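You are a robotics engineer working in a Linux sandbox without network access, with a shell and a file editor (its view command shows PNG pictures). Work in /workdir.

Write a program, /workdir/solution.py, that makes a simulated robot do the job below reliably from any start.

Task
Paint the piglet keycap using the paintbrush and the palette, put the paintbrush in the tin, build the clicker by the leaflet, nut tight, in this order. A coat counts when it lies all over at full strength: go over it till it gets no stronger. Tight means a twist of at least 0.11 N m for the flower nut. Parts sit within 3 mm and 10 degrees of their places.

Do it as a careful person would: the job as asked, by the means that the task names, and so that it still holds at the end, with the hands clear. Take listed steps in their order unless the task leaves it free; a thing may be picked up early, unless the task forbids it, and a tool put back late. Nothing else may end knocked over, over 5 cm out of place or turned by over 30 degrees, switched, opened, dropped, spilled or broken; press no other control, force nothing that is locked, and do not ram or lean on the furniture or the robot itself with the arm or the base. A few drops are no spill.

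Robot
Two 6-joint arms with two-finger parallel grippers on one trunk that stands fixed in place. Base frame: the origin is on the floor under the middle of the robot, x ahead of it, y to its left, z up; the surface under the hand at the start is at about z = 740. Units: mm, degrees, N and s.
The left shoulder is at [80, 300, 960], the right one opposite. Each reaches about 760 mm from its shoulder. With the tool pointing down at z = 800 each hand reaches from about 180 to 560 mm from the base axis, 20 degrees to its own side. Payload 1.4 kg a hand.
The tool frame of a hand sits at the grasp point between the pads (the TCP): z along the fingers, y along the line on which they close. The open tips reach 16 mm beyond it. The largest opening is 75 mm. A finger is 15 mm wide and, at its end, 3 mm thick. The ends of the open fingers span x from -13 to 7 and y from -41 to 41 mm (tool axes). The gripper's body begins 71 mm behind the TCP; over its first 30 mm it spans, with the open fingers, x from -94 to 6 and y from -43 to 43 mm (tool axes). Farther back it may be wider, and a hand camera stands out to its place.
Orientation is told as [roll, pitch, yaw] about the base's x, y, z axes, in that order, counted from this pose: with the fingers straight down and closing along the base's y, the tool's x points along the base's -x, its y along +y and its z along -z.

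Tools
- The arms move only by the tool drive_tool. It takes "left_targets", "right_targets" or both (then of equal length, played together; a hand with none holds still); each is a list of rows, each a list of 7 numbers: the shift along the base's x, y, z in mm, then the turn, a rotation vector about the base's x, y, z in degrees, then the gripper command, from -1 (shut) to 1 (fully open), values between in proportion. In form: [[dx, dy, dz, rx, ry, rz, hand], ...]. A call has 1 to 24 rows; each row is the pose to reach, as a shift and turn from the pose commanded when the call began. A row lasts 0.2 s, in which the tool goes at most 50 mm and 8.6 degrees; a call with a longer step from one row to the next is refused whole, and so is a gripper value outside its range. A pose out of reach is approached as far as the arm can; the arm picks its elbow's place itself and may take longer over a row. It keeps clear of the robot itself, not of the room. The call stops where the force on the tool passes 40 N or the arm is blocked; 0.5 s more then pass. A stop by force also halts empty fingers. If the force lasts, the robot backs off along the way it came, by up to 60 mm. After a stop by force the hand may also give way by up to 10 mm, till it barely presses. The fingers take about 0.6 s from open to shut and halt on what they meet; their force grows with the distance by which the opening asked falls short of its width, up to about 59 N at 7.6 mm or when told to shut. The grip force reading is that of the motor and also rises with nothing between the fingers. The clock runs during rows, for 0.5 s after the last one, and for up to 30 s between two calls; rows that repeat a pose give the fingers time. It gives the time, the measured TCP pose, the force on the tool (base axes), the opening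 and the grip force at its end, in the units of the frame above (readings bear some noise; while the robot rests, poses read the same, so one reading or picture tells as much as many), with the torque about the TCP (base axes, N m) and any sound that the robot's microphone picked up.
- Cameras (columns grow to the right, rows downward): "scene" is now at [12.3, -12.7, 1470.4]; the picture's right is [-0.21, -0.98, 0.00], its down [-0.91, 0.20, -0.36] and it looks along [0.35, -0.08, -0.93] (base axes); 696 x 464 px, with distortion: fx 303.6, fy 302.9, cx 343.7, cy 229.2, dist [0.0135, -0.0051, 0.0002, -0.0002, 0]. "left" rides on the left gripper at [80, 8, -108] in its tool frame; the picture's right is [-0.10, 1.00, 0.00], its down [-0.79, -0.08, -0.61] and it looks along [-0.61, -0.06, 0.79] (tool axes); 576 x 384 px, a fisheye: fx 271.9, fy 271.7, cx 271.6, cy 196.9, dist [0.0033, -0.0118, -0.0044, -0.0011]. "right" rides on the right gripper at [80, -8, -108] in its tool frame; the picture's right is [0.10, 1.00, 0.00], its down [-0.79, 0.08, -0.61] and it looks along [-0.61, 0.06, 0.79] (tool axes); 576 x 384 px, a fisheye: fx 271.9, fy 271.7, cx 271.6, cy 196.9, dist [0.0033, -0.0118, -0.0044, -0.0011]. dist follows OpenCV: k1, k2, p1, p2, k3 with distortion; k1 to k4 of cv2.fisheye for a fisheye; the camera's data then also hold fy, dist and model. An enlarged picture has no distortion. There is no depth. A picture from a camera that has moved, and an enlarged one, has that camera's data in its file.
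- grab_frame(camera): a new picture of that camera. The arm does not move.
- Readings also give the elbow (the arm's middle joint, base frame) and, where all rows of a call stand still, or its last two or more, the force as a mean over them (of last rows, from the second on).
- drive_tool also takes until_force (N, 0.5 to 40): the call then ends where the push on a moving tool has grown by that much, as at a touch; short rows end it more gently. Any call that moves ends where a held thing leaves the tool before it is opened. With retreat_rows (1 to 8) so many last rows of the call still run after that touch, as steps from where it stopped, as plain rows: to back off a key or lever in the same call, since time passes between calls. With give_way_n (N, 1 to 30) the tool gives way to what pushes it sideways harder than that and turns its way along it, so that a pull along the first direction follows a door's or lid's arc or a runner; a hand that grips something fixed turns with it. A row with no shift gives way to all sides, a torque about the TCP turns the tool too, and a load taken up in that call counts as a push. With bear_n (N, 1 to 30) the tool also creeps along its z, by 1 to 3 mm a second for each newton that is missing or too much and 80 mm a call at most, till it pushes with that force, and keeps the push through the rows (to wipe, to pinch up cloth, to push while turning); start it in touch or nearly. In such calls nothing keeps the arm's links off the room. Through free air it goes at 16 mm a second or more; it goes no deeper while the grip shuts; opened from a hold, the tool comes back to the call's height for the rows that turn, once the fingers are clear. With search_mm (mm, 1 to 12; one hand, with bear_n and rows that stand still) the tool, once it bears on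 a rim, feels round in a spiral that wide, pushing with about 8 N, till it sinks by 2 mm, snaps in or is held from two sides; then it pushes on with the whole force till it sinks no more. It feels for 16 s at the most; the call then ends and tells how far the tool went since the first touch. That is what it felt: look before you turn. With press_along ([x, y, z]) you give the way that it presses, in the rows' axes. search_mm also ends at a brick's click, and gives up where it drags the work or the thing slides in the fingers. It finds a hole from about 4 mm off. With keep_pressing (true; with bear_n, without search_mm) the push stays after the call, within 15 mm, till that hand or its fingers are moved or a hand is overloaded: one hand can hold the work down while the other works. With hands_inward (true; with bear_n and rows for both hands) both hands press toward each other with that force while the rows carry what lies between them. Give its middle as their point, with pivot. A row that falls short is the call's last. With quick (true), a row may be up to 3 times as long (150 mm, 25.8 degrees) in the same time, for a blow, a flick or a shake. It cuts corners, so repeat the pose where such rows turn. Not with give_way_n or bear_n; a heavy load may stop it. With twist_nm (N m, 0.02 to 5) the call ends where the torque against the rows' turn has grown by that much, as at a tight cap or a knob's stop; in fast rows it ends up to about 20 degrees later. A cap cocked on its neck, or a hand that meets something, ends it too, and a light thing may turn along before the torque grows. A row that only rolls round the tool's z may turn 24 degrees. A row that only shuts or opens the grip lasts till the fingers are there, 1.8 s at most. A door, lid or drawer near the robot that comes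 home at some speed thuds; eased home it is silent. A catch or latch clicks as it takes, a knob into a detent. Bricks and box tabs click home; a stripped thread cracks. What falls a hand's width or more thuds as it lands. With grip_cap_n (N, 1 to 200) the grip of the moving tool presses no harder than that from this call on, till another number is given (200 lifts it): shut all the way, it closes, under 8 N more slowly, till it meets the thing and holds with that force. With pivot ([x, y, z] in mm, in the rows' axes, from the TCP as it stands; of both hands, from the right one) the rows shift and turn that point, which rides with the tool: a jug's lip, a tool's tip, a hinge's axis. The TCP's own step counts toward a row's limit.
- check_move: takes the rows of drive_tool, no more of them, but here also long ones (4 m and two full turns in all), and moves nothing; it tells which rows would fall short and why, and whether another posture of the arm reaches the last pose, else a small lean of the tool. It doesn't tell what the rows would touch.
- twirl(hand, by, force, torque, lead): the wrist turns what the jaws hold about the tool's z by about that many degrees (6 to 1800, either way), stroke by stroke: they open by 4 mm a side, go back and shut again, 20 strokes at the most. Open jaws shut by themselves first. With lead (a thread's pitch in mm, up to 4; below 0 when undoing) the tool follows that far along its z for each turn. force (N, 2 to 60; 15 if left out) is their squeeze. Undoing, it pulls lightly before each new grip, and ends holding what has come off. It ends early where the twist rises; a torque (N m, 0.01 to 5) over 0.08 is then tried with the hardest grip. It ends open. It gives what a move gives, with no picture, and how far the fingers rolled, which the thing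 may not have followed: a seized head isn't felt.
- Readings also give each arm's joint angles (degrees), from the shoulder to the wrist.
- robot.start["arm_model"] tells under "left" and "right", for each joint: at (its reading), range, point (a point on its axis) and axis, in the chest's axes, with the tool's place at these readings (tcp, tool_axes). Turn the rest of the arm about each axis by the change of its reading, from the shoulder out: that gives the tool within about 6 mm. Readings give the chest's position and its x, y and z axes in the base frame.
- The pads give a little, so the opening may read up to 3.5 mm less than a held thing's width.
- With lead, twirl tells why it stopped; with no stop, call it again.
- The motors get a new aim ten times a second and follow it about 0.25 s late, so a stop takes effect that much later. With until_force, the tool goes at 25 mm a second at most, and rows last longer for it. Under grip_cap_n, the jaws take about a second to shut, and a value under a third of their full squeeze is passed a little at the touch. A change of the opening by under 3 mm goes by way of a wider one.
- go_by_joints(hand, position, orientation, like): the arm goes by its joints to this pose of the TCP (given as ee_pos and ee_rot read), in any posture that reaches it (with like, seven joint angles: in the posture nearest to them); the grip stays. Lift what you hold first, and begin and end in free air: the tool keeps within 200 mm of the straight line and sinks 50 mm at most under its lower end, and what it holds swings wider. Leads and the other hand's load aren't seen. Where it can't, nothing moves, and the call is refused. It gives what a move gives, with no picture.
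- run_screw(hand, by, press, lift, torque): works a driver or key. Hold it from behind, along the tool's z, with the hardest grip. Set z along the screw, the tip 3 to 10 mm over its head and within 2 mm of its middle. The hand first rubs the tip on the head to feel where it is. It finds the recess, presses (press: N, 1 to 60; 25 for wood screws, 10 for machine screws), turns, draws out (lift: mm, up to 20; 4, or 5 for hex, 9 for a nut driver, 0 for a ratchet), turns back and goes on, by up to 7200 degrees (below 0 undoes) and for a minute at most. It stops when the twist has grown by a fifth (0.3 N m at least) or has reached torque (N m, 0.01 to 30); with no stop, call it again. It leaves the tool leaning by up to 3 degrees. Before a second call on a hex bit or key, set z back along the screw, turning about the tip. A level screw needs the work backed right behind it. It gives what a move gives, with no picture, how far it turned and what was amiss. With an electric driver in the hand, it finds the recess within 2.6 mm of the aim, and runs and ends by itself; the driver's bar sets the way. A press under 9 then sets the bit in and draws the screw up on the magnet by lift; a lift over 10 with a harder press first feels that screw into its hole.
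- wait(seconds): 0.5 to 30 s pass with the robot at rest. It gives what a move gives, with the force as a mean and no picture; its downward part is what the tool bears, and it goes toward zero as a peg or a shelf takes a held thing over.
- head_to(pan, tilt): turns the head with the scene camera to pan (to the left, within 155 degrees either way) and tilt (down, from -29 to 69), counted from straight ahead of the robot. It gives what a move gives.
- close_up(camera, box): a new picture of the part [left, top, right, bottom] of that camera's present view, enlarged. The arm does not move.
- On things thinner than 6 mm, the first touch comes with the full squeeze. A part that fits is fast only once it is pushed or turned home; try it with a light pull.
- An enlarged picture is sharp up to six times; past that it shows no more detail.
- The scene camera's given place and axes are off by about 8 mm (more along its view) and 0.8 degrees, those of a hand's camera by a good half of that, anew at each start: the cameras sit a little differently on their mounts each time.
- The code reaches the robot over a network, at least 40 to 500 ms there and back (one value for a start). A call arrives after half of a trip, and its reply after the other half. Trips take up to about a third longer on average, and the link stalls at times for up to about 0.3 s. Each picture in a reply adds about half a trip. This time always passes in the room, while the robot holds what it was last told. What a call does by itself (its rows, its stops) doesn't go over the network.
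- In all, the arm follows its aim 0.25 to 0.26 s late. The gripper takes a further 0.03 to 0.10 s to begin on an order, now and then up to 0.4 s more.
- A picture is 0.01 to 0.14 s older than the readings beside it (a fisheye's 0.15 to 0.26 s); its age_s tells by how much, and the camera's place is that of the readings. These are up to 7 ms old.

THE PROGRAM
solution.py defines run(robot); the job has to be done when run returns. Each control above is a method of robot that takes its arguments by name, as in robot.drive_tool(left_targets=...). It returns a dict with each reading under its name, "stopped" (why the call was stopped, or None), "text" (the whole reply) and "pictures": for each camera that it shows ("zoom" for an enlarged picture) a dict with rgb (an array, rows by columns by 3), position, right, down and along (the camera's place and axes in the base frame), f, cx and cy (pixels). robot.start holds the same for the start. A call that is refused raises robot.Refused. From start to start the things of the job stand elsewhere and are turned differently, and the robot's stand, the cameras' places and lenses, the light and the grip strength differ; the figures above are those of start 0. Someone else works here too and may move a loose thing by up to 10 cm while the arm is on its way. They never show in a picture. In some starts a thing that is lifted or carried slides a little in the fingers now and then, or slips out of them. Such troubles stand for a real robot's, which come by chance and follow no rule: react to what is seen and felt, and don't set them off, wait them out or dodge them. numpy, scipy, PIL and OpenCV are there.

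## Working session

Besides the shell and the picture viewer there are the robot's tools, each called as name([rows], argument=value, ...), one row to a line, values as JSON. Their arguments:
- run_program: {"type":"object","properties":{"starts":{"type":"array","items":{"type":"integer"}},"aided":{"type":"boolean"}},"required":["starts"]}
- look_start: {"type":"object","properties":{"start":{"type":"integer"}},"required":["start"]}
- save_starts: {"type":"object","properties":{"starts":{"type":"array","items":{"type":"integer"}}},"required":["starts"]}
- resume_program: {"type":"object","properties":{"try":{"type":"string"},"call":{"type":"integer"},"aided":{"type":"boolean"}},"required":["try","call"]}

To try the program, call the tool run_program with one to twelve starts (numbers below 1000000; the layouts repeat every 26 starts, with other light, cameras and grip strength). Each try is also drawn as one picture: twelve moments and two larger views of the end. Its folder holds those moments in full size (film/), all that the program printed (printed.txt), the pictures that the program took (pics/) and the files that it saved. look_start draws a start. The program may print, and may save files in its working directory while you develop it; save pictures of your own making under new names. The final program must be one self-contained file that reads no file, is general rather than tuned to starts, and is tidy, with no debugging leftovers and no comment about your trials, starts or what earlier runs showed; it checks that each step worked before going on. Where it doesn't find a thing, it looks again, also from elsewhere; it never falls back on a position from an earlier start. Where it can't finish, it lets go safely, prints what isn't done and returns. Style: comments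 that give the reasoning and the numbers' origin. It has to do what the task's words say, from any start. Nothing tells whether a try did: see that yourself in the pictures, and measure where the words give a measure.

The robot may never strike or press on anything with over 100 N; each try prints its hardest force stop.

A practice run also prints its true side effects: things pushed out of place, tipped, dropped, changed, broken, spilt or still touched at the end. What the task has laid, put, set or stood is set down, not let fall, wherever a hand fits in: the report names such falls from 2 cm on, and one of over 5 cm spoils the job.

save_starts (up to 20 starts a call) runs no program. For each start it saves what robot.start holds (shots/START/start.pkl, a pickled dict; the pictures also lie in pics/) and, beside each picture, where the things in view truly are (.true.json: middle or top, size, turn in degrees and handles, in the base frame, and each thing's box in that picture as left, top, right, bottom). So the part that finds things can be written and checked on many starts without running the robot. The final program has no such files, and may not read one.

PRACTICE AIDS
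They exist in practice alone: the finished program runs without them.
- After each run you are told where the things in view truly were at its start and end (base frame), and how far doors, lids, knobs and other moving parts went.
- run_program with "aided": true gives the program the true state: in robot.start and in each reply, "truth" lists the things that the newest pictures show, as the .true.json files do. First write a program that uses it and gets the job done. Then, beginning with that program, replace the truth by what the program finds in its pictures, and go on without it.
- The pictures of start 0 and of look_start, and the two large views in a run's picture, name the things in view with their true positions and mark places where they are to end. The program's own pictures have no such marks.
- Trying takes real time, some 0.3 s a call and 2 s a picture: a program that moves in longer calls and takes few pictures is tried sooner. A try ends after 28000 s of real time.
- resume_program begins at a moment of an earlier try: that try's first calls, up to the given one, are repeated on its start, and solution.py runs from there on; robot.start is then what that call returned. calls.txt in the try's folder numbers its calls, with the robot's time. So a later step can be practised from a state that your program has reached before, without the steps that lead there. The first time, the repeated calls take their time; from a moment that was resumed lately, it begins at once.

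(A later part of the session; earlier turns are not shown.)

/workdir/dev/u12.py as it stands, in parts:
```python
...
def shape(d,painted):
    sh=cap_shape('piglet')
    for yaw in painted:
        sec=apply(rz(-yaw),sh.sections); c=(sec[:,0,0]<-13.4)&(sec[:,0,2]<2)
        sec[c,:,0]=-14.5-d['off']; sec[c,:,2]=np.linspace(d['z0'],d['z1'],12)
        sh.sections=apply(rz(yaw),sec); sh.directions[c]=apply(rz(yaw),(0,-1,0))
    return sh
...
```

View /workdir/view/b.png

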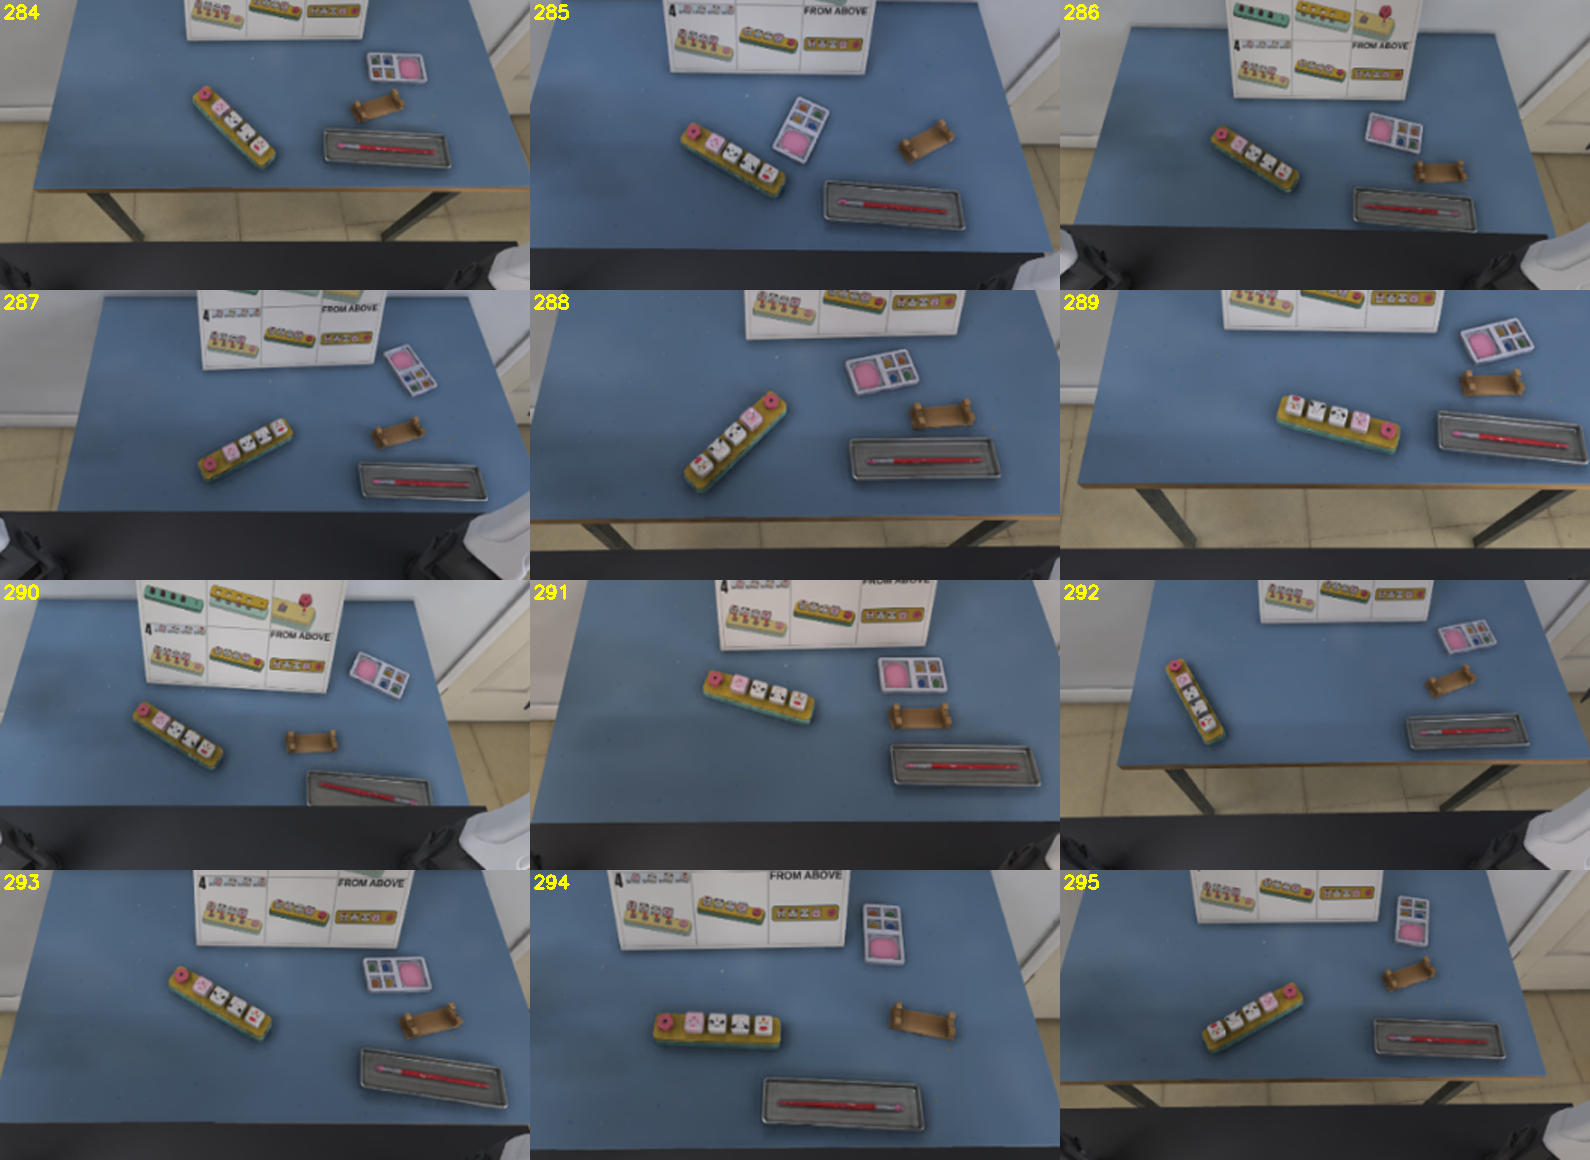

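run_program(starts=[296,297,298,299,300,301,302,303,304,305,306,307])

```text
start 296: the program ran to its end; ended at 1285 s after 726 calls; force stops 0; side effects: none; picture: runs/084_start296/film.png
truly, at the start (base frame, mm): paintbrush middle [415.0, -327.0, 762.0], turned 26.0 degrees; piglet keycap middle [336.0, 28.0, 747.0], turned 104.0 degrees; palette middle [384.0, -134.0, 745.0], turned -129.0 degrees; tin top [212.0, -326.0, 744.0], turned 95.0 degrees; clicker base middle [211.0, -26.0, 759.0], turned -91.0 degrees; clicker cover middle [502.0, 200.0, 744.0], turned 3.0 degrees; flower nut middle [266.0, 150.0, 747.0], turned -80.0 degrees; hen keycap middle [383.0, 111.0, 747.0], turned -66.0 degrees; cow keycap middle [434.0, -22.0, 747.0], turned -113.0 degrees; panda keycap middle [237.0, 208.0, 747.0], turned -152.0 degrees; brush rest middle [418.0, -331.0, 752.0], turned -64.0 degrees; tin middle [212.0, -326.0, 749.0], turned 95.0 degrees; leaflet middle [581.0, -103.0, 873.0], turned -90.0 degrees; fourth switch stem middle [210.0, -62.0, 774.0], slid to -0.0 (shut 0.0, open 3.0); first switch stem middle [212.0, 52.0, 774.0], slid to -0.0 (shut 0.0, open 3.0); second switch stem middle [212.0, 14.0, 774.0], slid to -0.0 (shut 0.0, open 3.0)
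truly, at the end (base frame, mm): paintbrush middle [211.0, -331.0, 749.0], turned 7.0 degrees; piglet keycap middle [246.0, -44.0, 781.0], turned -93.0 degrees; palette middle [384.0, -134.0, 745.0], turned -129.0 degrees; tin top [219.0, -326.0, 744.0], turned 97.0 degrees; clicker base middle [248.0, -8.0, 759.0], turned -93.0 degrees; clicker cover middle [248.0, -8.0, 762.0], turned -93.0 degrees; flower nut middle [244.0, -93.0, 774.0], turned 125.0 degrees; hen keycap middle [253.0, 70.0, 781.0], turned -94.0 degrees; cow keycap middle [251.0, 32.0, 781.0], turned -94.0 degrees; panda keycap middle [249.0, -6.0, 781.0], turned -93.0 degrees; tin middle [219.0, -326.0, 749.0], turned 97.0 degrees; brush rest middle [418.0, -331.0, 752.0], turned -64.0 degrees
truly, parts that move: fourth switch stem slides from 0 (shut) to 3 (open) mm: -0 at the start, -0 to 3 on the way, -0 at the end; first switch stem slides from 0 (shut) to 3 (open) mm: -0 at the start, -0 to 3 on the way, -0 at the end; second switch stem slides from 0 (shut) to 3 (open) mm: -0 at the start, -0 to 3 on the way, -0 at the end; third switch stem slides from 0 (shut) to 3 (open) mm: -0 at the start, -0 to 3 on the way, -0 at the end
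Done.

start 297: the program ran to its end; ended at 1374 s after 725 calls; force stops 0; side effects: none; picture: runs/084_start297/film.png
truly, at the start (base frame, mm): paintbrush middle [345.0, -297.0, 762.0], turned -9.0 degrees; piglet keycap middle [443.0, 91.0, 747.0], turned -3.0 degrees; palette middle [463.0, -259.0, 745.0], turned 106.0 degrees; tin top [242.0, -324.0, 744.0], turned -91.0 degrees; clicker base middle [404.0, -76.0, 759.0], turned 22.0 degrees; clicker cover middle [538.0, 328.0, 744.0], turned 77.0 degrees; flower nut middle [346.0, 329.0, 747.0], turned 50.0 degrees; hen keycap middle [292.0, 158.0, 747.0], turned -126.0 degrees; cow keycap middle [419.0, 173.0, 747.0], turned -66.0 degrees; panda keycap middle [314.0, 219.0, 747.0], turned -138.0 degrees; brush rest middle [345.0, -302.0, 752.0], turned -99.0 degrees; tin middle [242.0, -324.0, 749.0], turned -91.0 degrees; first switch stem middle [332.0, -105.0, 774.0], slid to -0.0 (shut 0.0, open 3.0); second switch stem middle [367.0, -91.0, 774.0], slid to -0.0 (shut 0.0, open 3.0); third switch stem middle [402.0, -77.0, 774.0], slid to -0.0 (shut 0.0, open 3.0); fourth switch stem middle [437.0, -63.0, 774.0], slid to -0.0 (shut 0.0, open 3.0)
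truly, at the end (base frame, mm): paintbrush middle [243.0, -325.0, 749.0], turned -1.0 degrees; piglet keycap middle [423.0, 74.0, 781.0], turned 60.0 degrees; palette middle [463.0, -259.0, 745.0], turned 106.0 degrees; tin top [242.0, -324.0, 744.0], turned -91.0 degrees; clicker base middle [405.0, 43.0, 759.0], turned 60.0 degrees; clicker cover middle [406.0, 44.0, 762.0], turned 60.0 degrees; flower nut middle [448.0, 117.0, 774.0], turned -33.0 degrees; hen keycap middle [367.0, -25.0, 781.0], turned 60.0 degrees; cow keycap middle [386.0, 8.0, 781.0], turned 60.0 degrees; panda keycap middle [404.0, 41.0, 781.0], turned 60.0 degrees; tin middle [242.0, -324.0, 749.0], turned -91.0 degrees; brush rest middle [345.0, -302.0, 752.0], turned -99.0 degrees
truly, parts that move: first switch stem slides from 0 (shut) to 3 (open) mm: -0 at the start, -0 to 3 on the way, -0 at the end; second switch stem slides from 0 (shut) to 3 (open) mm: -0 at the start, -0 to 3 on the way, -0 at the end; third switch stem slides from 0 (shut) to 3 (open) mm: -0 at the start, -0 to 3 on the way, -0 at the end; fourth switch stem slides from 0 (shut) to 3 (open) mm: -0 at the start, -0 to 3 on the way, -0 at the end; light switch rocker turns from -7 (shut) to 7 (open) degrees: 7 at the start, 7 to 7 on the way, 7 at the end
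click the piglet on: the piglet is not where it was
Done.

start 298: the program ran to its end; ended at 1649 s after 791 calls; force stops 0; side effects: none; picture: runs/084_start298/film.png
truly, at the start (base frame, mm): paintbrush middle [362.0, -340.0, 762.0], turned 0.0 degrees; piglet keycap middle [322.0, 31.0, 747.0], turned -24.0 degrees; palette middle [444.0, -270.0, 745.0], turned -82.0 degrees; tin top [278.0, -325.0, 744.0], turned -89.0 degrees; clicker base middle [375.0, -65.0, 759.0], turned -163.0 degrees; clicker cover middle [522.0, 243.0, 744.0], turned -85.0 degrees; flower nut middle [420.0, 315.0, 747.0], turned 148.0 degrees; hen keycap middle [296.0, 171.0, 747.0], turned 63.0 degrees; cow keycap middle [450.0, 109.0, 747.0], turned 20.0 degrees; panda keycap middle [290.0, 278.0, 747.0], turned -7.0 degrees; brush rest middle [363.0, -345.0, 752.0], turned -90.0 degrees; tin middle [278.0, -325.0, 749.0], turned -89.0 degrees; fourth switch stem middle [341.0, -76.0, 774.0], slid to -0.0 (shut 0.0, open 3.0); third switch stem middle [377.0, -64.0, 774.0], slid to -0.0 (shut 0.0, open 3.0); second switch stem middle [413.0, -53.0, 774.0], slid to -0.0 (shut 0.0, open 3.0); first switch stem middle [449.0, -42.0, 774.0], slid to -0.0 (shut 0.0, open 3.0)
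truly, at the end (base frame, mm): paintbrush middle [276.0, -322.0, 749.0], turned 180.0 degrees; piglet keycap middle [380.0, 127.0, 781.0], turned 102.0 degrees; palette middle [444.0, -270.0, 745.0], turned -82.0 degrees; tin top [275.0, -325.0, 744.0], turned -90.0 degrees; clicker base middle [388.0, 92.0, 759.0], turned 102.0 degrees; clicker cover middle [388.0, 93.0, 762.0], turned 102.0 degrees; flower nut middle [369.0, 175.0, 774.0], turned 53.0 degrees; hen keycap middle [404.0, 16.0, 781.0], turned 102.0 degrees; cow keycap middle [396.0, 53.0, 781.0], turned 102.0 degrees; panda keycap middle [388.0, 90.0, 781.0], turned 102.0 degrees; brush rest middle [362.0, -344.0, 752.0], turned -90.0 degrees; tin middle [275.0, -325.0, 749.0], turned -90.0 degrees
truly, parts that move: fourth switch stem slides from 0 (shut) to 3 (open) mm: -0 at the start, -0 to -0 on the way, -0 at the end; third switch stem slides from 0 (shut) to 3 (open) mm: -0 at the start, -0 to 3 on the way, -0 at the end; second switch stem slides from 0 (shut) to 3 (open) mm: -0 at the start, -0 to 3 on the way, -0 at the end; first switch stem slides from 0 (shut) to 3 (open) mm: -0 at the start, -0 to 3 on the way, -0 at the end
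click the cow on: the cow is not where it was
Done.

start 299: the program ran to its end; ended at 1586 s after 701 calls; force stops 0; side effects: none; picture: runs/084_start299/film.png
truly, at the start (base frame, mm): paintbrush middle [450.0, -326.0, 762.0], turned -2.0 degrees; piglet keycap middle [323.0, -64.0, 747.0], turned 90.0 degrees; palette middle [580.0, -438.0, 745.0], turned -155.0 degrees; tin top [307.0, -325.0, 744.0], turned -95.0 degrees; clicker base middle [504.0, -63.0, 759.0], turned -65.0 degrees; clicker cover middle [438.0, 276.0, 744.0], turned -2.0 degrees; flower nut middle [384.0, 207.0, 747.0], turned -99.0 degrees; hen keycap middle [327.0, 196.0, 747.0], turned 30.0 degrees; cow keycap middle [581.0, 114.0, 747.0], turned 165.0 degrees; panda keycap middle [322.0, -2.0, 747.0], turned -95.0 degrees; brush rest middle [450.0, -331.0, 752.0], turned -92.0 degrees; tin middle [307.0, -325.0, 749.0], turned -95.0 degrees; fourth switch stem middle [519.0, -96.0, 774.0], slid to -0.0 (shut 0.0, open 3.0); third switch stem middle [503.0, -61.0, 774.0], slid to -0.0 (shut 0.0, open 3.0); second switch stem middle [487.0, -27.0, 774.0], slid to -0.0 (shut 0.0, open 3.0); first switch stem middle [471.0, 8.0, 774.0], slid to -0.0 (shut 0.0, open 3.0)
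truly, at the end (base frame, mm): paintbrush middle [306.0, -323.0, 748.0], turned -5.0 degrees; piglet keycap middle [396.0, 23.0, 781.0], turned -87.0 degrees; palette middle [581.0, -438.0, 745.0], turned -155.0 degrees; tin top [306.0, -324.0, 744.0], turned -95.0 degrees; clicker base middle [394.0, 59.0, 759.0], turned -86.0 degrees; clicker cover middle [394.0, 59.0, 762.0], turned -86.0 degrees; flower nut middle [399.0, -26.0, 774.0], turned 3.0 degrees; hen keycap middle [389.0, 136.0, 781.0], turned -87.0 degrees; cow keycap middle [391.0, 99.0, 781.0], turned -87.0 degrees; panda keycap middle [394.0, 61.0, 781.0], turned -86.0 degrees; tin middle [306.0, -324.0, 749.0], turned -95.0 degrees; brush rest middle [450.0, -330.0, 752.0], turned -92.0 degrees
truly, parts that move: fourth switch stem slides from 0 (shut) to 3 (open) mm: -0 at the start, -0 to 3 on the way, -0 at the end; third switch stem slides from 0 (shut) to 3 (open) mm: -0 at the start, -0 to 3 on the way, -0 at the end; second switch stem slides from 0 (shut) to 3 (open) mm: -0 at the start, -0 to 3 on the way, -0 at the end; first switch stem slides from 0 (shut) to 3 (open) mm: -0 at the start, -0 to 3 on the way, -0 at the end
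Done.

start 300: the program ran to its end; ended at 1288 s after 702 calls; force stops 0; side effects: none; picture: runs/084_start300/film.png
truly, at the start (base frame, mm): paintbrush middle [369.0, -217.0, 762.0], turned -3.0 degrees; piglet keycap middle [279.0, 148.0, 747.0], turned -94.0 degrees; palette middle [522.0, -306.0, 745.0], turned 14.0 degrees; tin top [282.0, -212.0, 744.0], turned -91.0 degrees; clicker base middle [313.0, 25.0, 759.0], turned 25.0 degrees; clicker cover middle [426.0, 330.0, 744.0], turned -93.0 degrees; hen keycap middle [356.0, 392.0, 747.0], turned 101.0 degrees; cow keycap middle [376.0, 180.0, 747.0], turned 98.0 degrees; panda keycap middle [436.0, 174.0, 747.0], turned -98.0 degrees; brush rest middle [369.0, -222.0, 752.0], turned -93.0 degrees; tin middle [282.0, -212.0, 749.0], turned -91.0 degrees; leaflet middle [609.0, 136.0, 873.0], turned -93.0 degrees; fourth switch stem middle [346.0, 40.0, 774.0], slid to -0.0 (shut 0.0, open 3.0); third switch stem middle [311.0, 24.0, 774.0], slid to -0.0 (shut 0.0, open 3.0); second switch stem middle [277.0, 8.0, 774.0], slid to -0.0 (shut 0.0, open 3.0); first switch stem middle [242.0, -8.0, 774.0], slid to -0.0 (shut 0.0, open 3.0)
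truly, at the end (base frame, mm): paintbrush middle [284.0, -213.0, 749.0], turned -1.0 degrees; piglet keycap middle [400.0, 32.0, 781.0], turned -45.0 degrees; palette middle [522.0, -306.0, 745.0], turned 14.0 degrees; tin top [283.0, -212.0, 744.0], turned -91.0 degrees; clicker base middle [375.0, 57.0, 759.0], turned -45.0 degrees; clicker cover middle [375.0, 58.0, 762.0], turned -46.0 degrees; flower nut middle [435.0, -3.0, 774.0], turned 92.0 degrees; hen keycap middle [320.0, 113.0, 781.0], turned -46.0 degrees; cow keycap middle [347.0, 86.0, 781.0], turned -46.0 degrees; panda keycap middle [373.0, 59.0, 781.0], turned -46.0 degrees; brush rest middle [370.0, -222.0, 752.0], turned -93.0 degrees; tin middle [283.0, -212.0, 749.0], turned -91.0 degrees
truly, parts that move: fourth switch stem slides from 0 (shut) to 3 (open) mm: -0 at the start, -0 to 3 on the way, -0 at the end; third switch stem slides from 0 (shut) to 3 (open) mm: -0 at the start, -0 to 3 on the way, -0 at the end; second switch stem slides from 0 (shut) to 3 (open) mm: -0 at the start, -0 to 3 on the way, -0 at the end; first switch stem slides from 0 (shut) to 3 (open) mm: -0 at the start, -0 to 3 on the way, -0 at the end
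Done.

start 301: the program ran to its end; ended at 1488 s after 719 calls; force stops 0; side effects: none; picture: runs/084_start301/film.png
truly, at the start (base frame, mm): paintbrush middle [462.0, -240.0, 762.0], turned 0.0 degrees; piglet keycap middle [531.0, 110.0, 747.0], turned 22.0 degrees; palette middle [555.0, -182.0, 745.0], turned 71.0 degrees; tin top [375.0, -264.0, 744.0], turned -98.0 degrees; clicker base middle [459.0, -35.0, 759.0], turned 18.0 degrees; clicker cover middle [617.0, 365.0, 744.0], turned -79.0 degrees; flower nut middle [389.0, 326.0, 747.0], turned -96.0 degrees; hen keycap middle [378.0, 178.0, 747.0], turned -123.0 degrees; cow keycap middle [539.0, 184.0, 747.0], turned -157.0 degrees; panda keycap middle [322.0, 239.0, 747.0], turned -83.0 degrees; tin middle [375.0, -264.0, 749.0], turned -98.0 degrees; brush rest middle [463.0, -245.0, 752.0], turned -90.0 degrees; first switch stem middle [385.0, -59.0, 774.0], slid to -0.0 (shut 0.0, open 3.0); second switch stem middle [421.0, -47.0, 774.0], slid to -0.0 (shut 0.0, open 3.0); third switch stem middle [457.0, -36.0, 774.0], slid to -0.0 (shut 0.0, open 3.0); fourth switch stem middle [493.0, -24.0, 774.0], slid to -0.0 (shut 0.0, open 3.0)
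truly, at the end (base frame, mm): paintbrush middle [373.0, -263.0, 749.0], turned -8.0 degrees; piglet keycap middle [346.0, 78.0, 781.0], turned 105.0 degrees; palette middle [555.0, -182.0, 745.0], turned 71.0 degrees; tin top [374.0, -264.0, 744.0], turned -98.0 degrees; clicker base middle [355.0, 44.0, 759.0], turned 105.0 degrees; clicker cover middle [355.0, 44.0, 762.0], turned 105.0 degrees; flower nut middle [333.0, 126.0, 774.0], turned -173.0 degrees; hen keycap middle [375.0, -32.0, 781.0], turned 105.0 degrees; cow keycap middle [365.0, 5.0, 781.0], turned 105.0 degrees; panda keycap middle [356.0, 42.0, 781.0], turned 105.0 degrees; tin middle [374.0, -264.0, 749.0], turned -98.0 degrees; brush rest middle [463.0, -245.0, 752.0], turned -90.0 degrees
truly, parts that move: first switch stem slides from 0 (shut) to 3 (open) mm: -0 at the start, -0 to 3 on the way, -0 at the end; second switch stem slides from 0 (shut) to 3 (open) mm: -0 at the start, -0 to 3 on the way, -0 at the end; third switch stem slides from 0 (shut) to 3 (open) mm: -0 at the start, -0 to 3 on the way, -0 at the end; fourth switch stem slides from 0 (shut) to 3 (open) mm: -0 at the start, -0 to 3 on the way, -0 at the end
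Done.

start 302: the program ran to its end; ended at 1220 s after 668 calls; force stops 0; side effects: none; picture: runs/084_start302/film.png
truly, at the start (base frame, mm): paintbrush middle [410.0, -240.0, 762.0], turned -7.0 degrees; piglet keycap middle [395.0, 86.0, 747.0], turned -108.0 degrees; palette middle [509.0, -231.0, 745.0], turned -72.0 degrees; tin top [300.0, -273.0, 744.0], turned -93.0 degrees; clicker base middle [297.0, 21.0, 759.0], turned 111.0 degrees; clicker cover middle [337.0, 364.0, 744.0], turned -75.0 degrees; flower nut middle [422.0, 360.0, 747.0], turned -48.0 degrees; hen keycap middle [497.0, 279.0, 747.0], turned -63.0 degrees; cow keycap middle [473.0, 54.0, 747.0], turned 148.0 degrees; panda keycap middle [400.0, 153.0, 747.0], turned 87.0 degrees; brush rest middle [410.0, -245.0, 752.0], turned -97.0 degrees; tin middle [300.0, -273.0, 749.0], turned -93.0 degrees; first switch stem middle [325.0, -52.0, 774.0], slid to -0.0 (shut 0.0, open 3.0); fourth switch stem middle [284.0, 55.0, 774.0], slid to -0.0 (shut 0.0, open 3.0); third switch stem middle [298.0, 19.0, 774.0], slid to -0.0 (shut 0.0, open 3.0); second switch stem middle [311.0, -16.0, 774.0], slid to -0.0 (shut 0.0, open 3.0)
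truly, at the end (base frame, mm): paintbrush middle [297.0, -274.0, 749.0], turned -3.0 degrees; piglet keycap middle [286.0, 56.0, 781.0], turned 111.0 degrees; palette middle [509.0, -231.0, 745.0], turned -72.0 degrees; tin top [300.0, -273.0, 744.0], turned -93.0 degrees; clicker base middle [298.0, 22.0, 759.0], turned 110.0 degrees; clicker cover middle [299.0, 21.0, 762.0], turned 110.0 degrees; flower nut middle [269.0, 102.0, 774.0], turned -111.0 degrees; hen keycap middle [325.0, -51.0, 781.0], turned 110.0 degrees; cow keycap middle [312.0, -16.0, 781.0], turned 110.0 degrees; panda keycap middle [299.0, 20.0, 781.0], turned 110.0 degrees; tin middle [300.0, -273.0, 749.0], turned -93.0 degrees; brush rest middle [409.0, -245.0, 752.0], turned -97.0 degrees
truly, parts that move: first switch stem slides from 0 (shut) to 3 (open) mm: -0 at the start, -0 to 3 on the way, -0 at the end; fourth switch stem slides from 0 (shut) to 3 (open) mm: -0 at the start, -0 to 3 on the way, -0 at the end; third switch stem slides from 0 (shut) to 3 (open) mm: -0 at the start, -0 to 3 on the way, -0 at the end; second switch stem slides from 0 (shut) to 3 (open) mm: -0 at the start, -0 to 3 on the way, -0 at the end
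Done.

start 303: the program ran to its end; ended at 1456 s after 803 calls; force stops 0; side effects: none; picture: runs/084_start303/film.png
truly, at the start (base frame, mm): paintbrush middle [427.0, -259.0, 762.0], turned -3.0 degrees; piglet keycap middle [306.0, 18.0, 747.0], turned -51.0 degrees; palette middle [580.0, -356.0, 745.0], turned -37.0 degrees; tin top [265.0, -238.0, 744.0], turned -97.0 degrees; clicker base middle [450.0, -11.0, 759.0], turned 108.0 degrees; clicker cover middle [576.0, 333.0, 744.0], turned -122.0 degrees; flower nut middle [388.0, 238.0, 747.0], turned -5.0 degrees; hen keycap middle [276.0, 233.0, 747.0], turned -64.0 degrees; cow keycap middle [483.0, 198.0, 747.0], turned 21.0 degrees; panda keycap middle [360.0, 124.0, 747.0], turned 13.0 degrees; brush rest middle [427.0, -264.0, 752.0], turned -93.0 degrees; tin middle [265.0, -238.0, 749.0], turned -97.0 degrees; first switch stem middle [474.0, -85.0, 774.0], slid to -0.0 (shut 0.0, open 3.0); second switch stem middle [462.0, -49.0, 774.0], slid to -0.0 (shut 0.0, open 3.0); fourth switch stem middle [439.0, 23.0, 774.0], slid to -0.0 (shut 0.0, open 3.0); third switch stem middle [451.0, -13.0, 774.0], slid to -0.0 (shut 0.0, open 3.0)
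truly, at the end (base frame, mm): paintbrush middle [263.0, -236.0, 749.0], turned 173.0 degrees; piglet keycap middle [409.0, 82.0, 781.0], turned 43.0 degrees; palette middle [580.0, -356.0, 745.0], turned -38.0 degrees; tin top [262.0, -238.0, 744.0], turned -98.0 degrees; clicker base middle [383.0, 57.0, 759.0], turned 44.0 degrees; clicker cover middle [383.0, 57.0, 762.0], turned 44.0 degrees; flower nut middle [444.0, 116.0, 774.0], turned -19.0 degrees; hen keycap middle [327.0, 3.0, 781.0], turned 44.0 degrees; cow keycap middle [354.0, 29.0, 781.0], turned 44.0 degrees; panda keycap middle [381.0, 56.0, 781.0], turned 44.0 degrees; tin middle [262.0, -238.0, 749.0], turned -98.0 degrees; brush rest middle [426.0, -264.0, 752.0], turned -93.0 degrees
truly, parts that move: first switch stem slides from 0 (shut) to 3 (open) mm: -0 at the start, -0 to 3 on the way, -0 at the end; second switch stem slides from 0 (shut) to 3 (open) mm: -0 at the start, -0 to 3 on the way, -0 at the end; fourth switch stem slides from 0 (shut) to 3 (open) mm: -0 at the start, -0 to 3 on the way, -0 at the end; third switch stem slides from 0 (shut) to 3 (open) mm: -0 at the start, -0 to 3 on the way, -0 at the end; light switch rocker turns from -7 (shut) to 7 (open) degrees: 7 at the start, 7 to 7 on the way, 7 at the end
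click the piglet on: the piglet is not where it was
Done.

start 304: the program ran to its end; ended at 1154 s after 603 calls; force stops 0; side effects: none; picture: runs/084_start304/film.png
truly, at the start (base frame, mm): paintbrush middle [357.0, -230.0, 762.0], turned 3.0 degrees; piglet keycap middle [372.0, -70.0, 747.0], turned 85.0 degrees; palette middle [482.0, -375.0, 745.0], turned -104.0 degrees; tin top [271.0, -365.0, 744.0], turned -95.0 degrees; clicker base middle [256.0, -11.0, 759.0], turned 87.0 degrees; clicker cover middle [504.0, 272.0, 744.0], turned 97.0 degrees; flower nut middle [434.0, 256.0, 747.0], turned -5.0 degrees; hen keycap middle [394.0, 145.0, 747.0], turned -65.0 degrees; cow keycap middle [479.0, -63.0, 747.0], turned -17.0 degrees; panda keycap middle [329.0, 74.0, 747.0], turned -44.0 degrees; brush rest middle [358.0, -235.0, 752.0], turned -87.0 degrees; tin middle [271.0, -365.0, 749.0], turned -95.0 degrees; first switch stem middle [251.0, -89.0, 774.0], slid to -0.0 (shut 0.0, open 3.0); second switch stem middle [254.0, -51.0, 774.0], slid to -0.0 (shut 0.0, open 3.0); leaflet middle [626.0, -70.0, 873.0], turned -87.0 degrees; fourth switch stem middle [258.0, 25.0, 774.0], slid to -0.0 (shut 0.0, open 3.0)
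truly, at the end (base frame, mm): paintbrush middle [272.0, -364.0, 749.0], turned -5.0 degrees; piglet keycap middle [344.0, 2.0, 747.0], turned -56.0 degrees; palette middle [482.0, -375.0, 745.0], turned -104.0 degrees; tin top [268.0, -364.0, 744.0], turned -94.0 degrees; clicker base middle [247.0, 5.0, 759.0], turned 89.0 degrees; clicker cover middle [248.0, 6.0, 762.0], turned 89.0 degrees; flower nut middle [265.0, 78.0, 774.0], turned -26.0 degrees; hen keycap middle [394.0, 145.0, 747.0], turned -65.0 degrees; cow keycap middle [479.0, -63.0, 747.0], turned -17.0 degrees; panda keycap middle [329.0, 74.0, 747.0], turned -44.0 degrees; tin middle [268.0, -364.0, 749.0], turned -94.0 degrees; brush rest middle [358.0, -235.0, 752.0], turned -87.0 degrees
truly, parts that move: first switch stem slides from 0 (shut) to 3 (open) mm: -0 at the start, -0 to -0 on the way, -0 at the end; second switch stem slides from 0 (shut) to 3 (open) mm: -0 at the start, -0 to -0 on the way, -0 at the end; fourth switch stem slides from 0 (shut) to 3 (open) mm: -0 at the start, -0 to -0 on the way, -0 at the end; third switch stem slides from 0 (shut) to 3 (open) mm: -0 at the start, -0 to -0 on the way, -0 at the end
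put the nut on: the nut has missed the stud
tighten the nut: the nut is not on its stud
tighten the nut: the nut is not on its stud
tighten the nut: the nut is not on its stud
tighten the nut: the nut is not on its stud
tighten the nut: the nut is not on its stud
tighten the nut: the nut is not on its stud
tighten the nut: the nut is not on its stud
tighten the nut: the nut is not on its stud
Not done: tighten the nut; click the hen on; click the cow on; click the panda on; click the piglet on; take the hands away

start 305: the program ran to its end; ended at 1487 s after 710 calls; force stops 0; side effects: none; picture: runs/084_start305/film.png
truly, at the start (base frame, mm): paintbrush middle [369.0, -339.0, 762.0], turned 6.0 degrees; piglet keycap middle [360.0, 98.0, 747.0], turned 33.0 degrees; palette middle [463.0, -219.0, 745.0], turned 89.0 degrees; tin top [276.0, -300.0, 744.0], turned -96.0 degrees; clicker base middle [443.0, -14.0, 759.0], turned -87.0 degrees; clicker cover middle [524.0, 234.0, 744.0], turned -171.0 degrees; flower nut middle [377.0, 184.0, 747.0], turned 144.0 degrees; hen keycap middle [268.0, 247.0, 747.0], turned -87.0 degrees; cow keycap middle [280.0, 47.0, 747.0], turned -65.0 degrees; panda keycap middle [316.0, 159.0, 747.0], turned 35.0 degrees; brush rest middle [370.0, -344.0, 752.0], turned -84.0 degrees; tin middle [276.0, -300.0, 749.0], turned -96.0 degrees; first switch stem middle [439.0, 64.0, 774.0], slid to -0.0 (shut 0.0, open 3.0); fourth switch stem middle [445.0, -50.0, 774.0], slid to -0.0 (shut 0.0, open 3.0); second switch stem middle [441.0, 26.0, 774.0], slid to -0.0 (shut 0.0, open 3.0); leaflet middle [630.0, -98.0, 873.0], turned -89.0 degrees
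truly, at the end (base frame, mm): paintbrush middle [276.0, -298.0, 748.0], turned -6.0 degrees; piglet keycap middle [419.0, 11.0, 781.0], turned -75.0 degrees; palette middle [463.0, -219.0, 745.0], turned 89.0 degrees; tin top [276.0, -300.0, 744.0], turned -96.0 degrees; clicker base middle [409.0, 45.0, 759.0], turned -75.0 degrees; clicker cover middle [409.0, 46.0, 762.0], turned -75.0 degrees; flower nut middle [431.0, -37.0, 774.0], turned 89.0 degrees; hen keycap middle [389.0, 121.0, 781.0], turned -75.0 degrees; cow keycap middle [399.0, 84.0, 781.0], turned -75.0 degrees; panda keycap middle [409.0, 47.0, 781.0], turned -75.0 degrees; brush rest middle [371.0, -342.0, 752.0], turned -85.0 degrees; tin middle [276.0, -300.0, 749.0], turned -96.0 degrees
truly, parts that move: first switch stem slides from 0 (shut) to 3 (open) mm: -0 at the start, -0 to -0 on the way, -0 at the end; fourth switch stem slides from 0 (shut) to 3 (open) mm: -0 at the start, -0 to 3 on the way, -0 at the end; second switch stem slides from 0 (shut) to 3 (open) mm: -0 at the start, -0 to -0 on the way, -0 at the end; third switch stem slides from 0 (shut) to 3 (open) mm: -0 at the start, -0 to 3 on the way, -0 at the end
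Done.

start 306: the program ran to its end; ended at 1361 s after 792 calls; force stops 0; side effects: none; picture: runs/084_start306/film.png
truly, at the start (base frame, mm): paintbrush middle [361.0, -269.0, 762.0], turned 8.0 degrees; piglet keycap middle [291.0, 107.0, 747.0], turned -67.0 degrees; palette middle [474.0, -334.0, 745.0], turned 89.0 degrees; tin top [282.0, -215.0, 744.0], turned -89.0 degrees; clicker base middle [345.0, -36.0, 759.0], turned 3.0 degrees; clicker cover middle [533.0, 313.0, 744.0], turned 174.0 degrees; flower nut middle [249.0, 247.0, 747.0], turned 143.0 degrees; hen keycap middle [432.0, 190.0, 747.0], turned 154.0 degrees; cow keycap middle [382.0, 50.0, 747.0], turned -87.0 degrees; panda keycap middle [408.0, 135.0, 747.0], turned -72.0 degrees; brush rest middle [362.0, -274.0, 752.0], turned -82.0 degrees; tin middle [282.0, -215.0, 749.0], turned -89.0 degrees; fourth switch stem middle [381.0, -34.0, 774.0], slid to -0.0 (shut 0.0, open 3.0); third switch stem middle [343.0, -36.0, 774.0], slid to -0.0 (shut 0.0, open 3.0); second switch stem middle [305.0, -38.0, 774.0], slid to -0.0 (shut 0.0, open 3.0); first switch stem middle [267.0, -40.0, 774.0], slid to -0.0 (shut 0.0, open 3.0)
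truly, at the end (base frame, mm): paintbrush middle [277.0, -217.0, 748.0], turned 179.0 degrees; piglet keycap middle [343.0, 65.0, 781.0], turned 66.0 degrees; palette middle [474.0, -334.0, 745.0], turned 90.0 degrees; tin top [278.0, -216.0, 744.0], turned -90.0 degrees; clicker base middle [328.0, 33.0, 759.0], turned 66.0 degrees; clicker cover middle [329.0, 33.0, 762.0], turned 66.0 degrees; flower nut middle [363.0, 110.0, 774.0], turned 150.0 degrees; hen keycap middle [296.0, -39.0, 781.0], turned 66.0 degrees; cow keycap middle [312.0, -4.0, 781.0], turned 66.0 degrees; panda keycap middle [328.0, 31.0, 781.0], turned 66.0 degrees; brush rest middle [362.0, -274.0, 752.0], turned -82.0 degrees; tin middle [278.0, -216.0, 749.0], turned -90.0 degrees
truly, parts that move: fourth switch stem slides from 0 (shut) to 3 (open) mm: -0 at the start, -0 to 3 on the way, -0 at the end; third switch stem slides from 0 (shut) to 3 (open) mm: -0 at the start, -0 to 3 on the way, -0 at the end; second switch stem slides from 0 (shut) to 3 (open) mm: -0 at the start, -0 to -0 on the way, -0 at the end; first switch stem slides from 0 (shut) to 3 (open) mm: -0 at the start, -0 to 3 on the way, -0 at the end
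make room to build: the base slipped out of the left hand
Done.

start 307: the program ran to its end; ended at 1312 s after 703 calls; force stops 0; side effects: none; picture: runs/084_start307/film.png
truly, at the start (base frame, mm): paintbrush middle [552.0, -197.0, 762.0], turned 3.0 degrees; piglet keycap middle [424.0, 190.0, 747.0], turned -119.0 degrees; palette middle [666.0, -218.0, 745.0], turned 95.0 degrees; tin top [346.0, -198.0, 744.0], turned -89.0 degrees; clicker base middle [425.0, -6.0, 759.0], turned -10.0 degrees; clicker cover middle [556.0, 368.0, 744.0], turned -89.0 degrees; flower nut middle [352.0, 332.0, 747.0], turned 135.0 degrees; hen keycap middle [559.0, 179.0, 747.0], turned -82.0 degrees; cow keycap middle [490.0, 250.0, 747.0], turned 50.0 degrees; panda keycap middle [447.0, 370.0, 747.0], turned -137.0 degrees; tin middle [346.0, -198.0, 749.0], turned -89.0 degrees; brush rest middle [553.0, -202.0, 752.0], turned -87.0 degrees; fourth switch stem middle [460.0, -12.0, 774.0], slid to -0.0 (shut 0.0, open 3.0); third switch stem middle [423.0, -6.0, 774.0], slid to -0.0 (shut 0.0, open 3.0); first switch stem middle [348.0, 7.0, 774.0], slid to -0.0 (shut 0.0, open 3.0); second switch stem middle [386.0, 1.0, 774.0], slid to -0.0 (shut 0.0, open 3.0)
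truly, at the end (base frame, mm): paintbrush middle [344.0, -200.0, 749.0], turned 1.0 degrees; piglet keycap middle [389.0, 110.0, 781.0], turned 73.0 degrees; palette middle [667.0, -218.0, 745.0], turned 95.0 degrees; tin top [344.0, -198.0, 744.0], turned -89.0 degrees; clicker base middle [378.0, 75.0, 759.0], turned 73.0 degrees; clicker cover middle [378.0, 76.0, 762.0], turned 72.0 degrees; flower nut middle [403.0, 156.0, 774.0], turned 127.0 degrees; hen keycap middle [354.0, 1.0, 781.0], turned 72.0 degrees; cow keycap middle [366.0, 37.0, 781.0], turned 72.0 degrees; panda keycap middle [377.0, 73.0, 781.0], turned 72.0 degrees; tin middle [344.0, -198.0, 749.0], turned -89.0 degrees; fourth switch stem middle [389.0, 110.0, 774.0], slid to -0.0 (shut 0.0, open 3.0)
truly, parts that move: fourth switch stem slides from 0 (shut) to 3 (open) mm: -0 at the start, -0 to 3 on the way, -0 at the end; third switch stem slides from 0 (shut) to 3 (open) mm: -0 at the start, -0 to 3 on the way, -0 at the end; first switch stem slides from 0 (shut) to 3 (open) mm: -0 at the start, -0 to 3 on the way, -0 at the end; second switch stem slides from 0 (shut) to 3 (open) mm: -0 at the start, -0 to 3 on the way, -0 at the end
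Done.
```

```bash
cd /workdir; cmp solution.py dev/final_v4.py && echo same; cat runs/084_start304/printed.txt; tail -130 runs/084_start304/calls.txt | awk '{printf "%s:%s:%s  ", $1,$2,$4}'; echo; ls runs/084_start304/pics | grep png | sort -n | tail -90 | tr '\n' ' '
```

```text
same
put the nut on: the nut has missed the stud
tighten the nut: the nut is not on its stud
tighten the nut: the nut is not on its stud
tighten the nut: the nut is not on its stud
tighten the nut: the nut is not on its stud
tighten the nut: the nut is not on its stud
tighten the nut: the nut is not on its stud
tighten the nut: the nut is not on its stud
tighten the nut: the nut is not on its stud
Not done: tighten the nut; click the hen on; click the cow on; click the panda on; click the piglet on; take the hands away
474:893.3:drive_tool  475:894.4:drive_tool  476:898.2:drive_tool  477:899.4:drive_tool  478:903.1:drive_tool  479:904.3:drive_tool  480:908.0:drive_tool  481:909.2:drive_tool  482:913.0:drive_tool  483:913.3:close_up  484:914.8:drive_tool  485:916.5:drive_tool  486:916.8:close_up  487:921.9:drive_tool  488:923.2:drive_tool  489:928.5:drive_tool  490:929.5:drive_tool  491:929.7:close_up  492:931.7:drive_tool  493:932.0:close_up  494:934.3:drive_tool  495:936.5:drive_tool  496:940.2:drive_tool  497:941.6:drive_tool  498:946.0:drive_tool  499:946.3:grab_frame  500:946.7:close_up  501:948.3:drive_tool  502:951.1:drive_tool  503:955.7:drive_tool  504:956.9:drive_tool  505:958.9:drive_tool  506:959.2:close_up  507:960.9:drive_tool  508:961.1:close_up  509:963.5:drive_tool  510:967.3:drive_tool  511:969.2:drive_tool  512:973.6:drive_tool  513:973.8:grab_frame  514:974.3:close_up  515:975.9:drive_tool  516:978.6:drive_tool  517:983.7:drive_tool  518:984.8:drive_tool  519:986.9:drive_tool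  520:987.1:close_up  521:988.7:drive_tool  522:989.0:close_up  523:991.4:drive_tool  524:995.1:drive_tool  525:996.5:drive_tool  526:1000.9:drive_tool  527:1001.1:grab_frame  528:1001.6:close_up  529:1003.2:drive_tool  530:1006.0:drive_tool  531:1010.6:drive_tool  532:1011.8:drive_tool  533:1013.8:drive_tool  534:1014.1:close_up  535:1015.6:drive_tool  536:1015.9:close_up  537:1018.3:drive_tool  538:1020.4:drive_tool  539:1024.2:drive_tool  540:1026.1:drive_tool  541:1030.5:drive_tool  542:1030.8:grab_frame  543:1031.2:close_up  544:1032.8:drive_tool  545:1035.6:drive_tool  546:1040.2:drive_tool  547:1041.4:drive_tool  548:1043.4:drive_tool  549:1043.7:close_up  550:1045.2:drive_tool  551:1045.5:close_up  552:1047.8:drive_tool  553:1051.6:drive_tool  554:1053.5:drive_tool  555:1057.9:drive_tool  556:1058.2:grab_frame  557:1058.6:close_up  558:1060.2:drive_tool  559:1063.0:drive_tool  560:1067.7:drive_tool  561:1068.8:drive_tool  562:1070.8:drive_tool  563:1071.1:close_up  564:1072.7:drive_tool  565:1072.9:close_up  566:1075.3:drive_tool  567:1079.1:drive_tool  568:1081.0:drive_tool  569:1085.4:drive_tool  570:1085.7:grab_frame  571:1086.1:close_up  572:1087.7:drive_tool  573:1090.5:drive_tool  574:1095.1:drive_tool  575:1096.3:drive_tool  576:1098.3:drive_tool  577:1098.5:close_up  578:1100.1:drive_tool  579:1100.4:close_up  580:1102.8:drive_tool  581:1106.5:drive_tool  582:1108.4:drive_tool  583:1112.8:drive_tool  584:1113.1:grab_frame  585:1113.5:close_up  586:1115.1:drive_tool  587:1117.9:drive_tool  588:1122.5:drive_tool  589:1123.6:drive_tool  590:1125.7:drive_tool  591:1125.9:close_up  592:1127.5:drive_tool  593:1127.7:close_up  594:1130.1:drive_tool  595:1133.9:drive_tool  596:1135.3:drive_tool  597:1139.7:drive_tool  598:1140.0:grab_frame  599:1140.4:close_up  600:1141.9:drive_tool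  601:1144.7:drive_tool  602:1149.1:drive_tool  603:1154.1:drive_tool  
332_zoom.png 337_zoom.png 342_zoom.png 345_zoom.png 347_zoom.png 352_zoom.png 355_zoom.png 356_zoom.png 361_zoom.png 364_zoom.png 366_zoom.png 369_zoom.png 372_zoom.png 375_zoom.png 379_zoom.png 381_zoom.png 383_zoom.png 385_zoom.png 387_zoom.png 389_zoom.png 391_zoom.png 393_zoom.png 395_zoom.png 397_zoom.png 400_zoom.png 402_zoom.png 404_zoom.png 406_zoom.png 408_zoom.png 410_zoom.png 412_zoom.png 414_right.png 415_zoom.png 422_zoom.png 424_zoom.png 429_zoom.png 432_left.png 434_left.png 439_left.png 442_left.png 444_left.png 446_left.png 451_left.png 454_left.png 457_zoom.png 459_zoom.png 464_zoom.png 466_zoom.png 469_zoom.png 470_zoom.png 471_zoom.png 477_zoom.png 492_zoom.png 494_zoom.png 495_zoom.png 496_zoom.png 535_zoom.png 538_zoom.png 543_zoom.png 545_zoom.png 551_left.png 552_zoom.png 559_zoom.png 561_zoom.png 566_left.png 567_zoom.png 573_zoom.png 575_zoom.png 580_left.png 581_zoom.png 588_zoom.png 590_zoom.png 596_left.png 597_zoom.png 603_zoom.png 605_zoom.png 610_left.png 611_zoom.png 618_zoom.png 620_zoom.png 625_left.png 626_zoom.png 632_zoom.png 634_zoom.png 639_left.png 640_zoom.png 647_zoom.png 649_zoom.png 654_left.png 655_zoom.png 
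```

View /workdir/runs/084_start304/film.png

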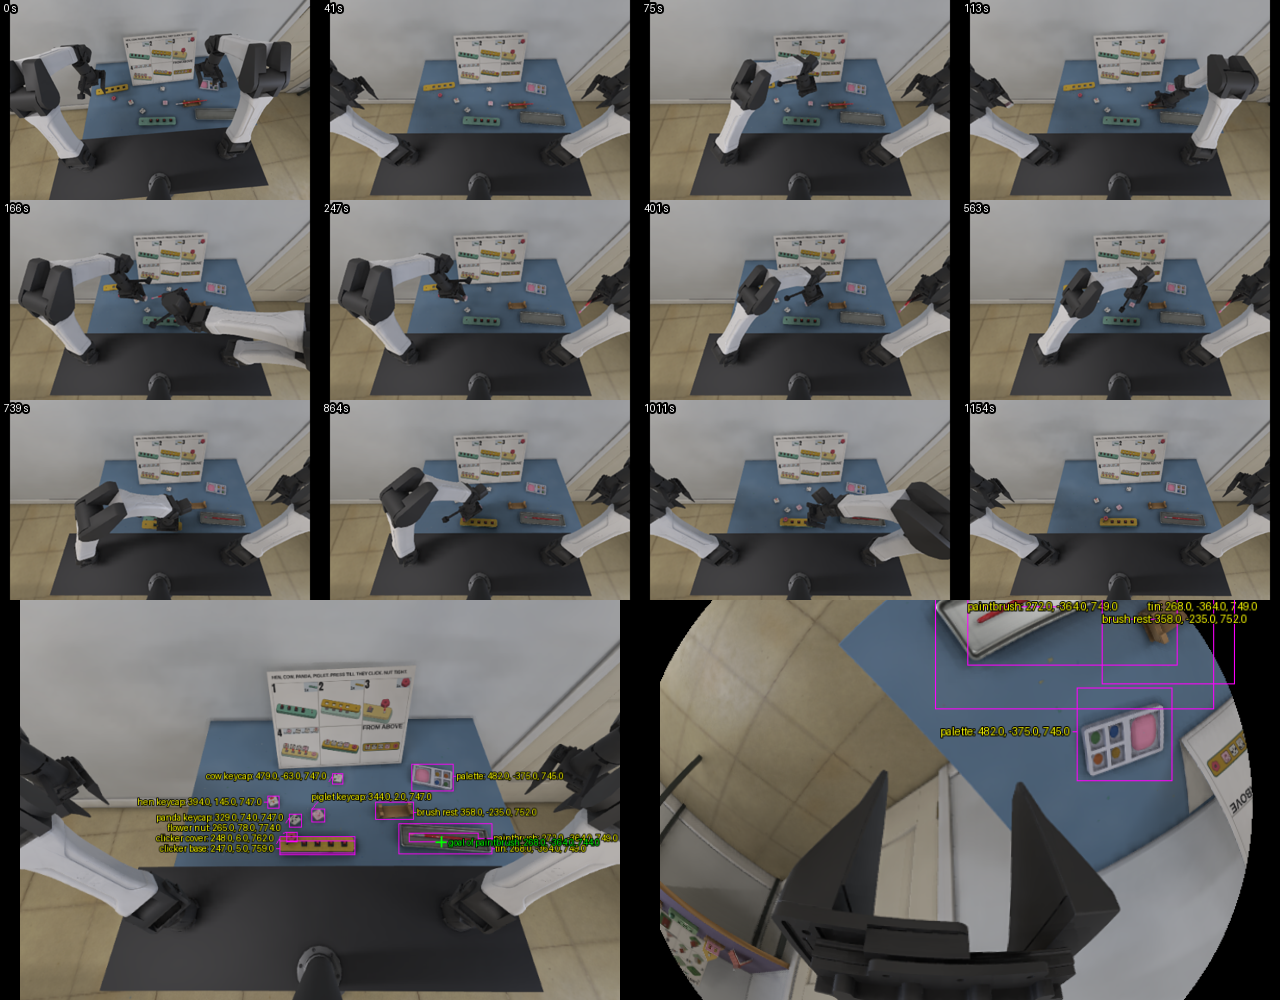

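```bash
cd /workdir; python3 - <<'EOF'
import cv2,glob,numpy as np
d='runs/084_start304/pics/'
names=['457_zoom','459_zoom','464_zoom','466_zoom','469_zoom','470_zoom','471_zoom','477_zoom','492_zoom','494_zoom','495_zoom','496_zoom','535_zoom','538_zoom','543_zoom','545_zoom','551_left','552_zoom']
ims=[]
for n in names:
    im=cv2.imread(d+n+'.png'); h,w=im.shape[:2]; s=min(300/w,280/h); im=cv2.resize(im,None,fx=s,fy=s,interpolation=cv2.INTER_AREA)
    c=np.zeros((280,300,3),np.uint8); c[:im.shape[0],:im.shape[1]]=im; cv2.putText(c,n,(3,18),0,.6,(0,255,255),2); ims.append(c)
cv2.imwrite('view/b.png',np.vstack([np.hstack(ims[i:i+6]) for i in range(0,18,6)]))
EOF
sed -n '/^41[0-9] /,/^50[0-9] /p' runs/084_start304/calls.txt | awk '{printf "%s:%s:%s  ", $1,$2,$4}'; cat runs/084_start304/pics/496_zoom.json | head -c 600
```

```text
410:766.5:drive_tool  411:766.7:close_up  412:769.1:drive_tool  413:771.2:drive_tool  414:772.6:drive_tool  415:774.8:drive_tool  416:775.1:close_up  417:777.9:drive_tool  418:778.1:close_up  419:779.7:drive_tool  420:779.9:close_up  421:780.4:close_up  422:780.8:close_up  423:783.0:drive_tool  424:785.1:drive_tool  425:787.3:drive_tool  426:789.5:drive_tool  427:792.5:drive_tool  428:792.7:close_up  429:794.0:drive_tool  430:797.8:drive_tool  431:799.0:drive_tool  432:802.8:drive_tool  433:803.9:drive_tool  434:807.7:drive_tool  435:808.9:drive_tool  436:812.7:drive_tool  437:813.8:drive_tool  438:817.6:drive_tool  439:818.8:drive_tool  440:820.4:drive_tool  441:822.2:drive_tool  442:822.5:close_up  443:824.2:drive_tool  444:824.4:close_up  445:824.8:close_up  446:825.3:close_up  447:827.2:drive_tool  448:829.3:drive_tool  449:831.5:drive_tool  450:833.7:drive_tool  451:835.8:drive_tool  452:838.8:drive_tool  453:840.0:drive_tool  454:843.8:drive_tool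  455:844.9:drive_tool  456:848.8:drive_tool  457:850.0:drive_tool  458:853.7:drive_tool  459:854.9:drive_tool  460:858.6:drive_tool  461:859.8:drive_tool  462:863.6:drive_tool  463:864.8:drive_tool  464:868.5:drive_tool  465:869.7:drive_tool  466:873.5:drive_tool  467:874.7:drive_tool  468:878.4:drive_tool  469:879.6:drive_tool  470:883.4:drive_tool  471:884.6:drive_tool  472:888.3:drive_tool  473:889.5:drive_tool  474:893.3:drive_tool  475:894.4:drive_tool  476:898.2:drive_tool  477:899.4:drive_tool  478:903.1:drive_tool  479:904.3:drive_tool  480:908.0:drive_tool  481:909.2:drive_tool  482:913.0:drive_tool  483:913.3:close_up  484:914.8:drive_tool  485:916.5:drive_tool  486:916.8:close_up  487:921.9:drive_tool  488:923.2:drive_tool  489:928.5:drive_tool  490:929.5:drive_tool  491:929.7:close_up  492:931.7:drive_tool  493:932.0:close_up  494:934.3:drive_tool  495:936.5:drive_tool  496:940.2:drive_tool  497:941.6:drive_tool  498:946.0:drive_tool  499:946.3:grab_frame  500:946.7:close_up  {"position": [221.7, 150.5, 934.5], "right": [0.8876, 0.4604, -0.01], "down": [0.3698, -0.6996, 0.6114], "along": [0.2746, -0.5464, -0.7913], "f": 1526.9, "cx": 293.8, "cy": 617.5, "age_s": 0.226}
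```

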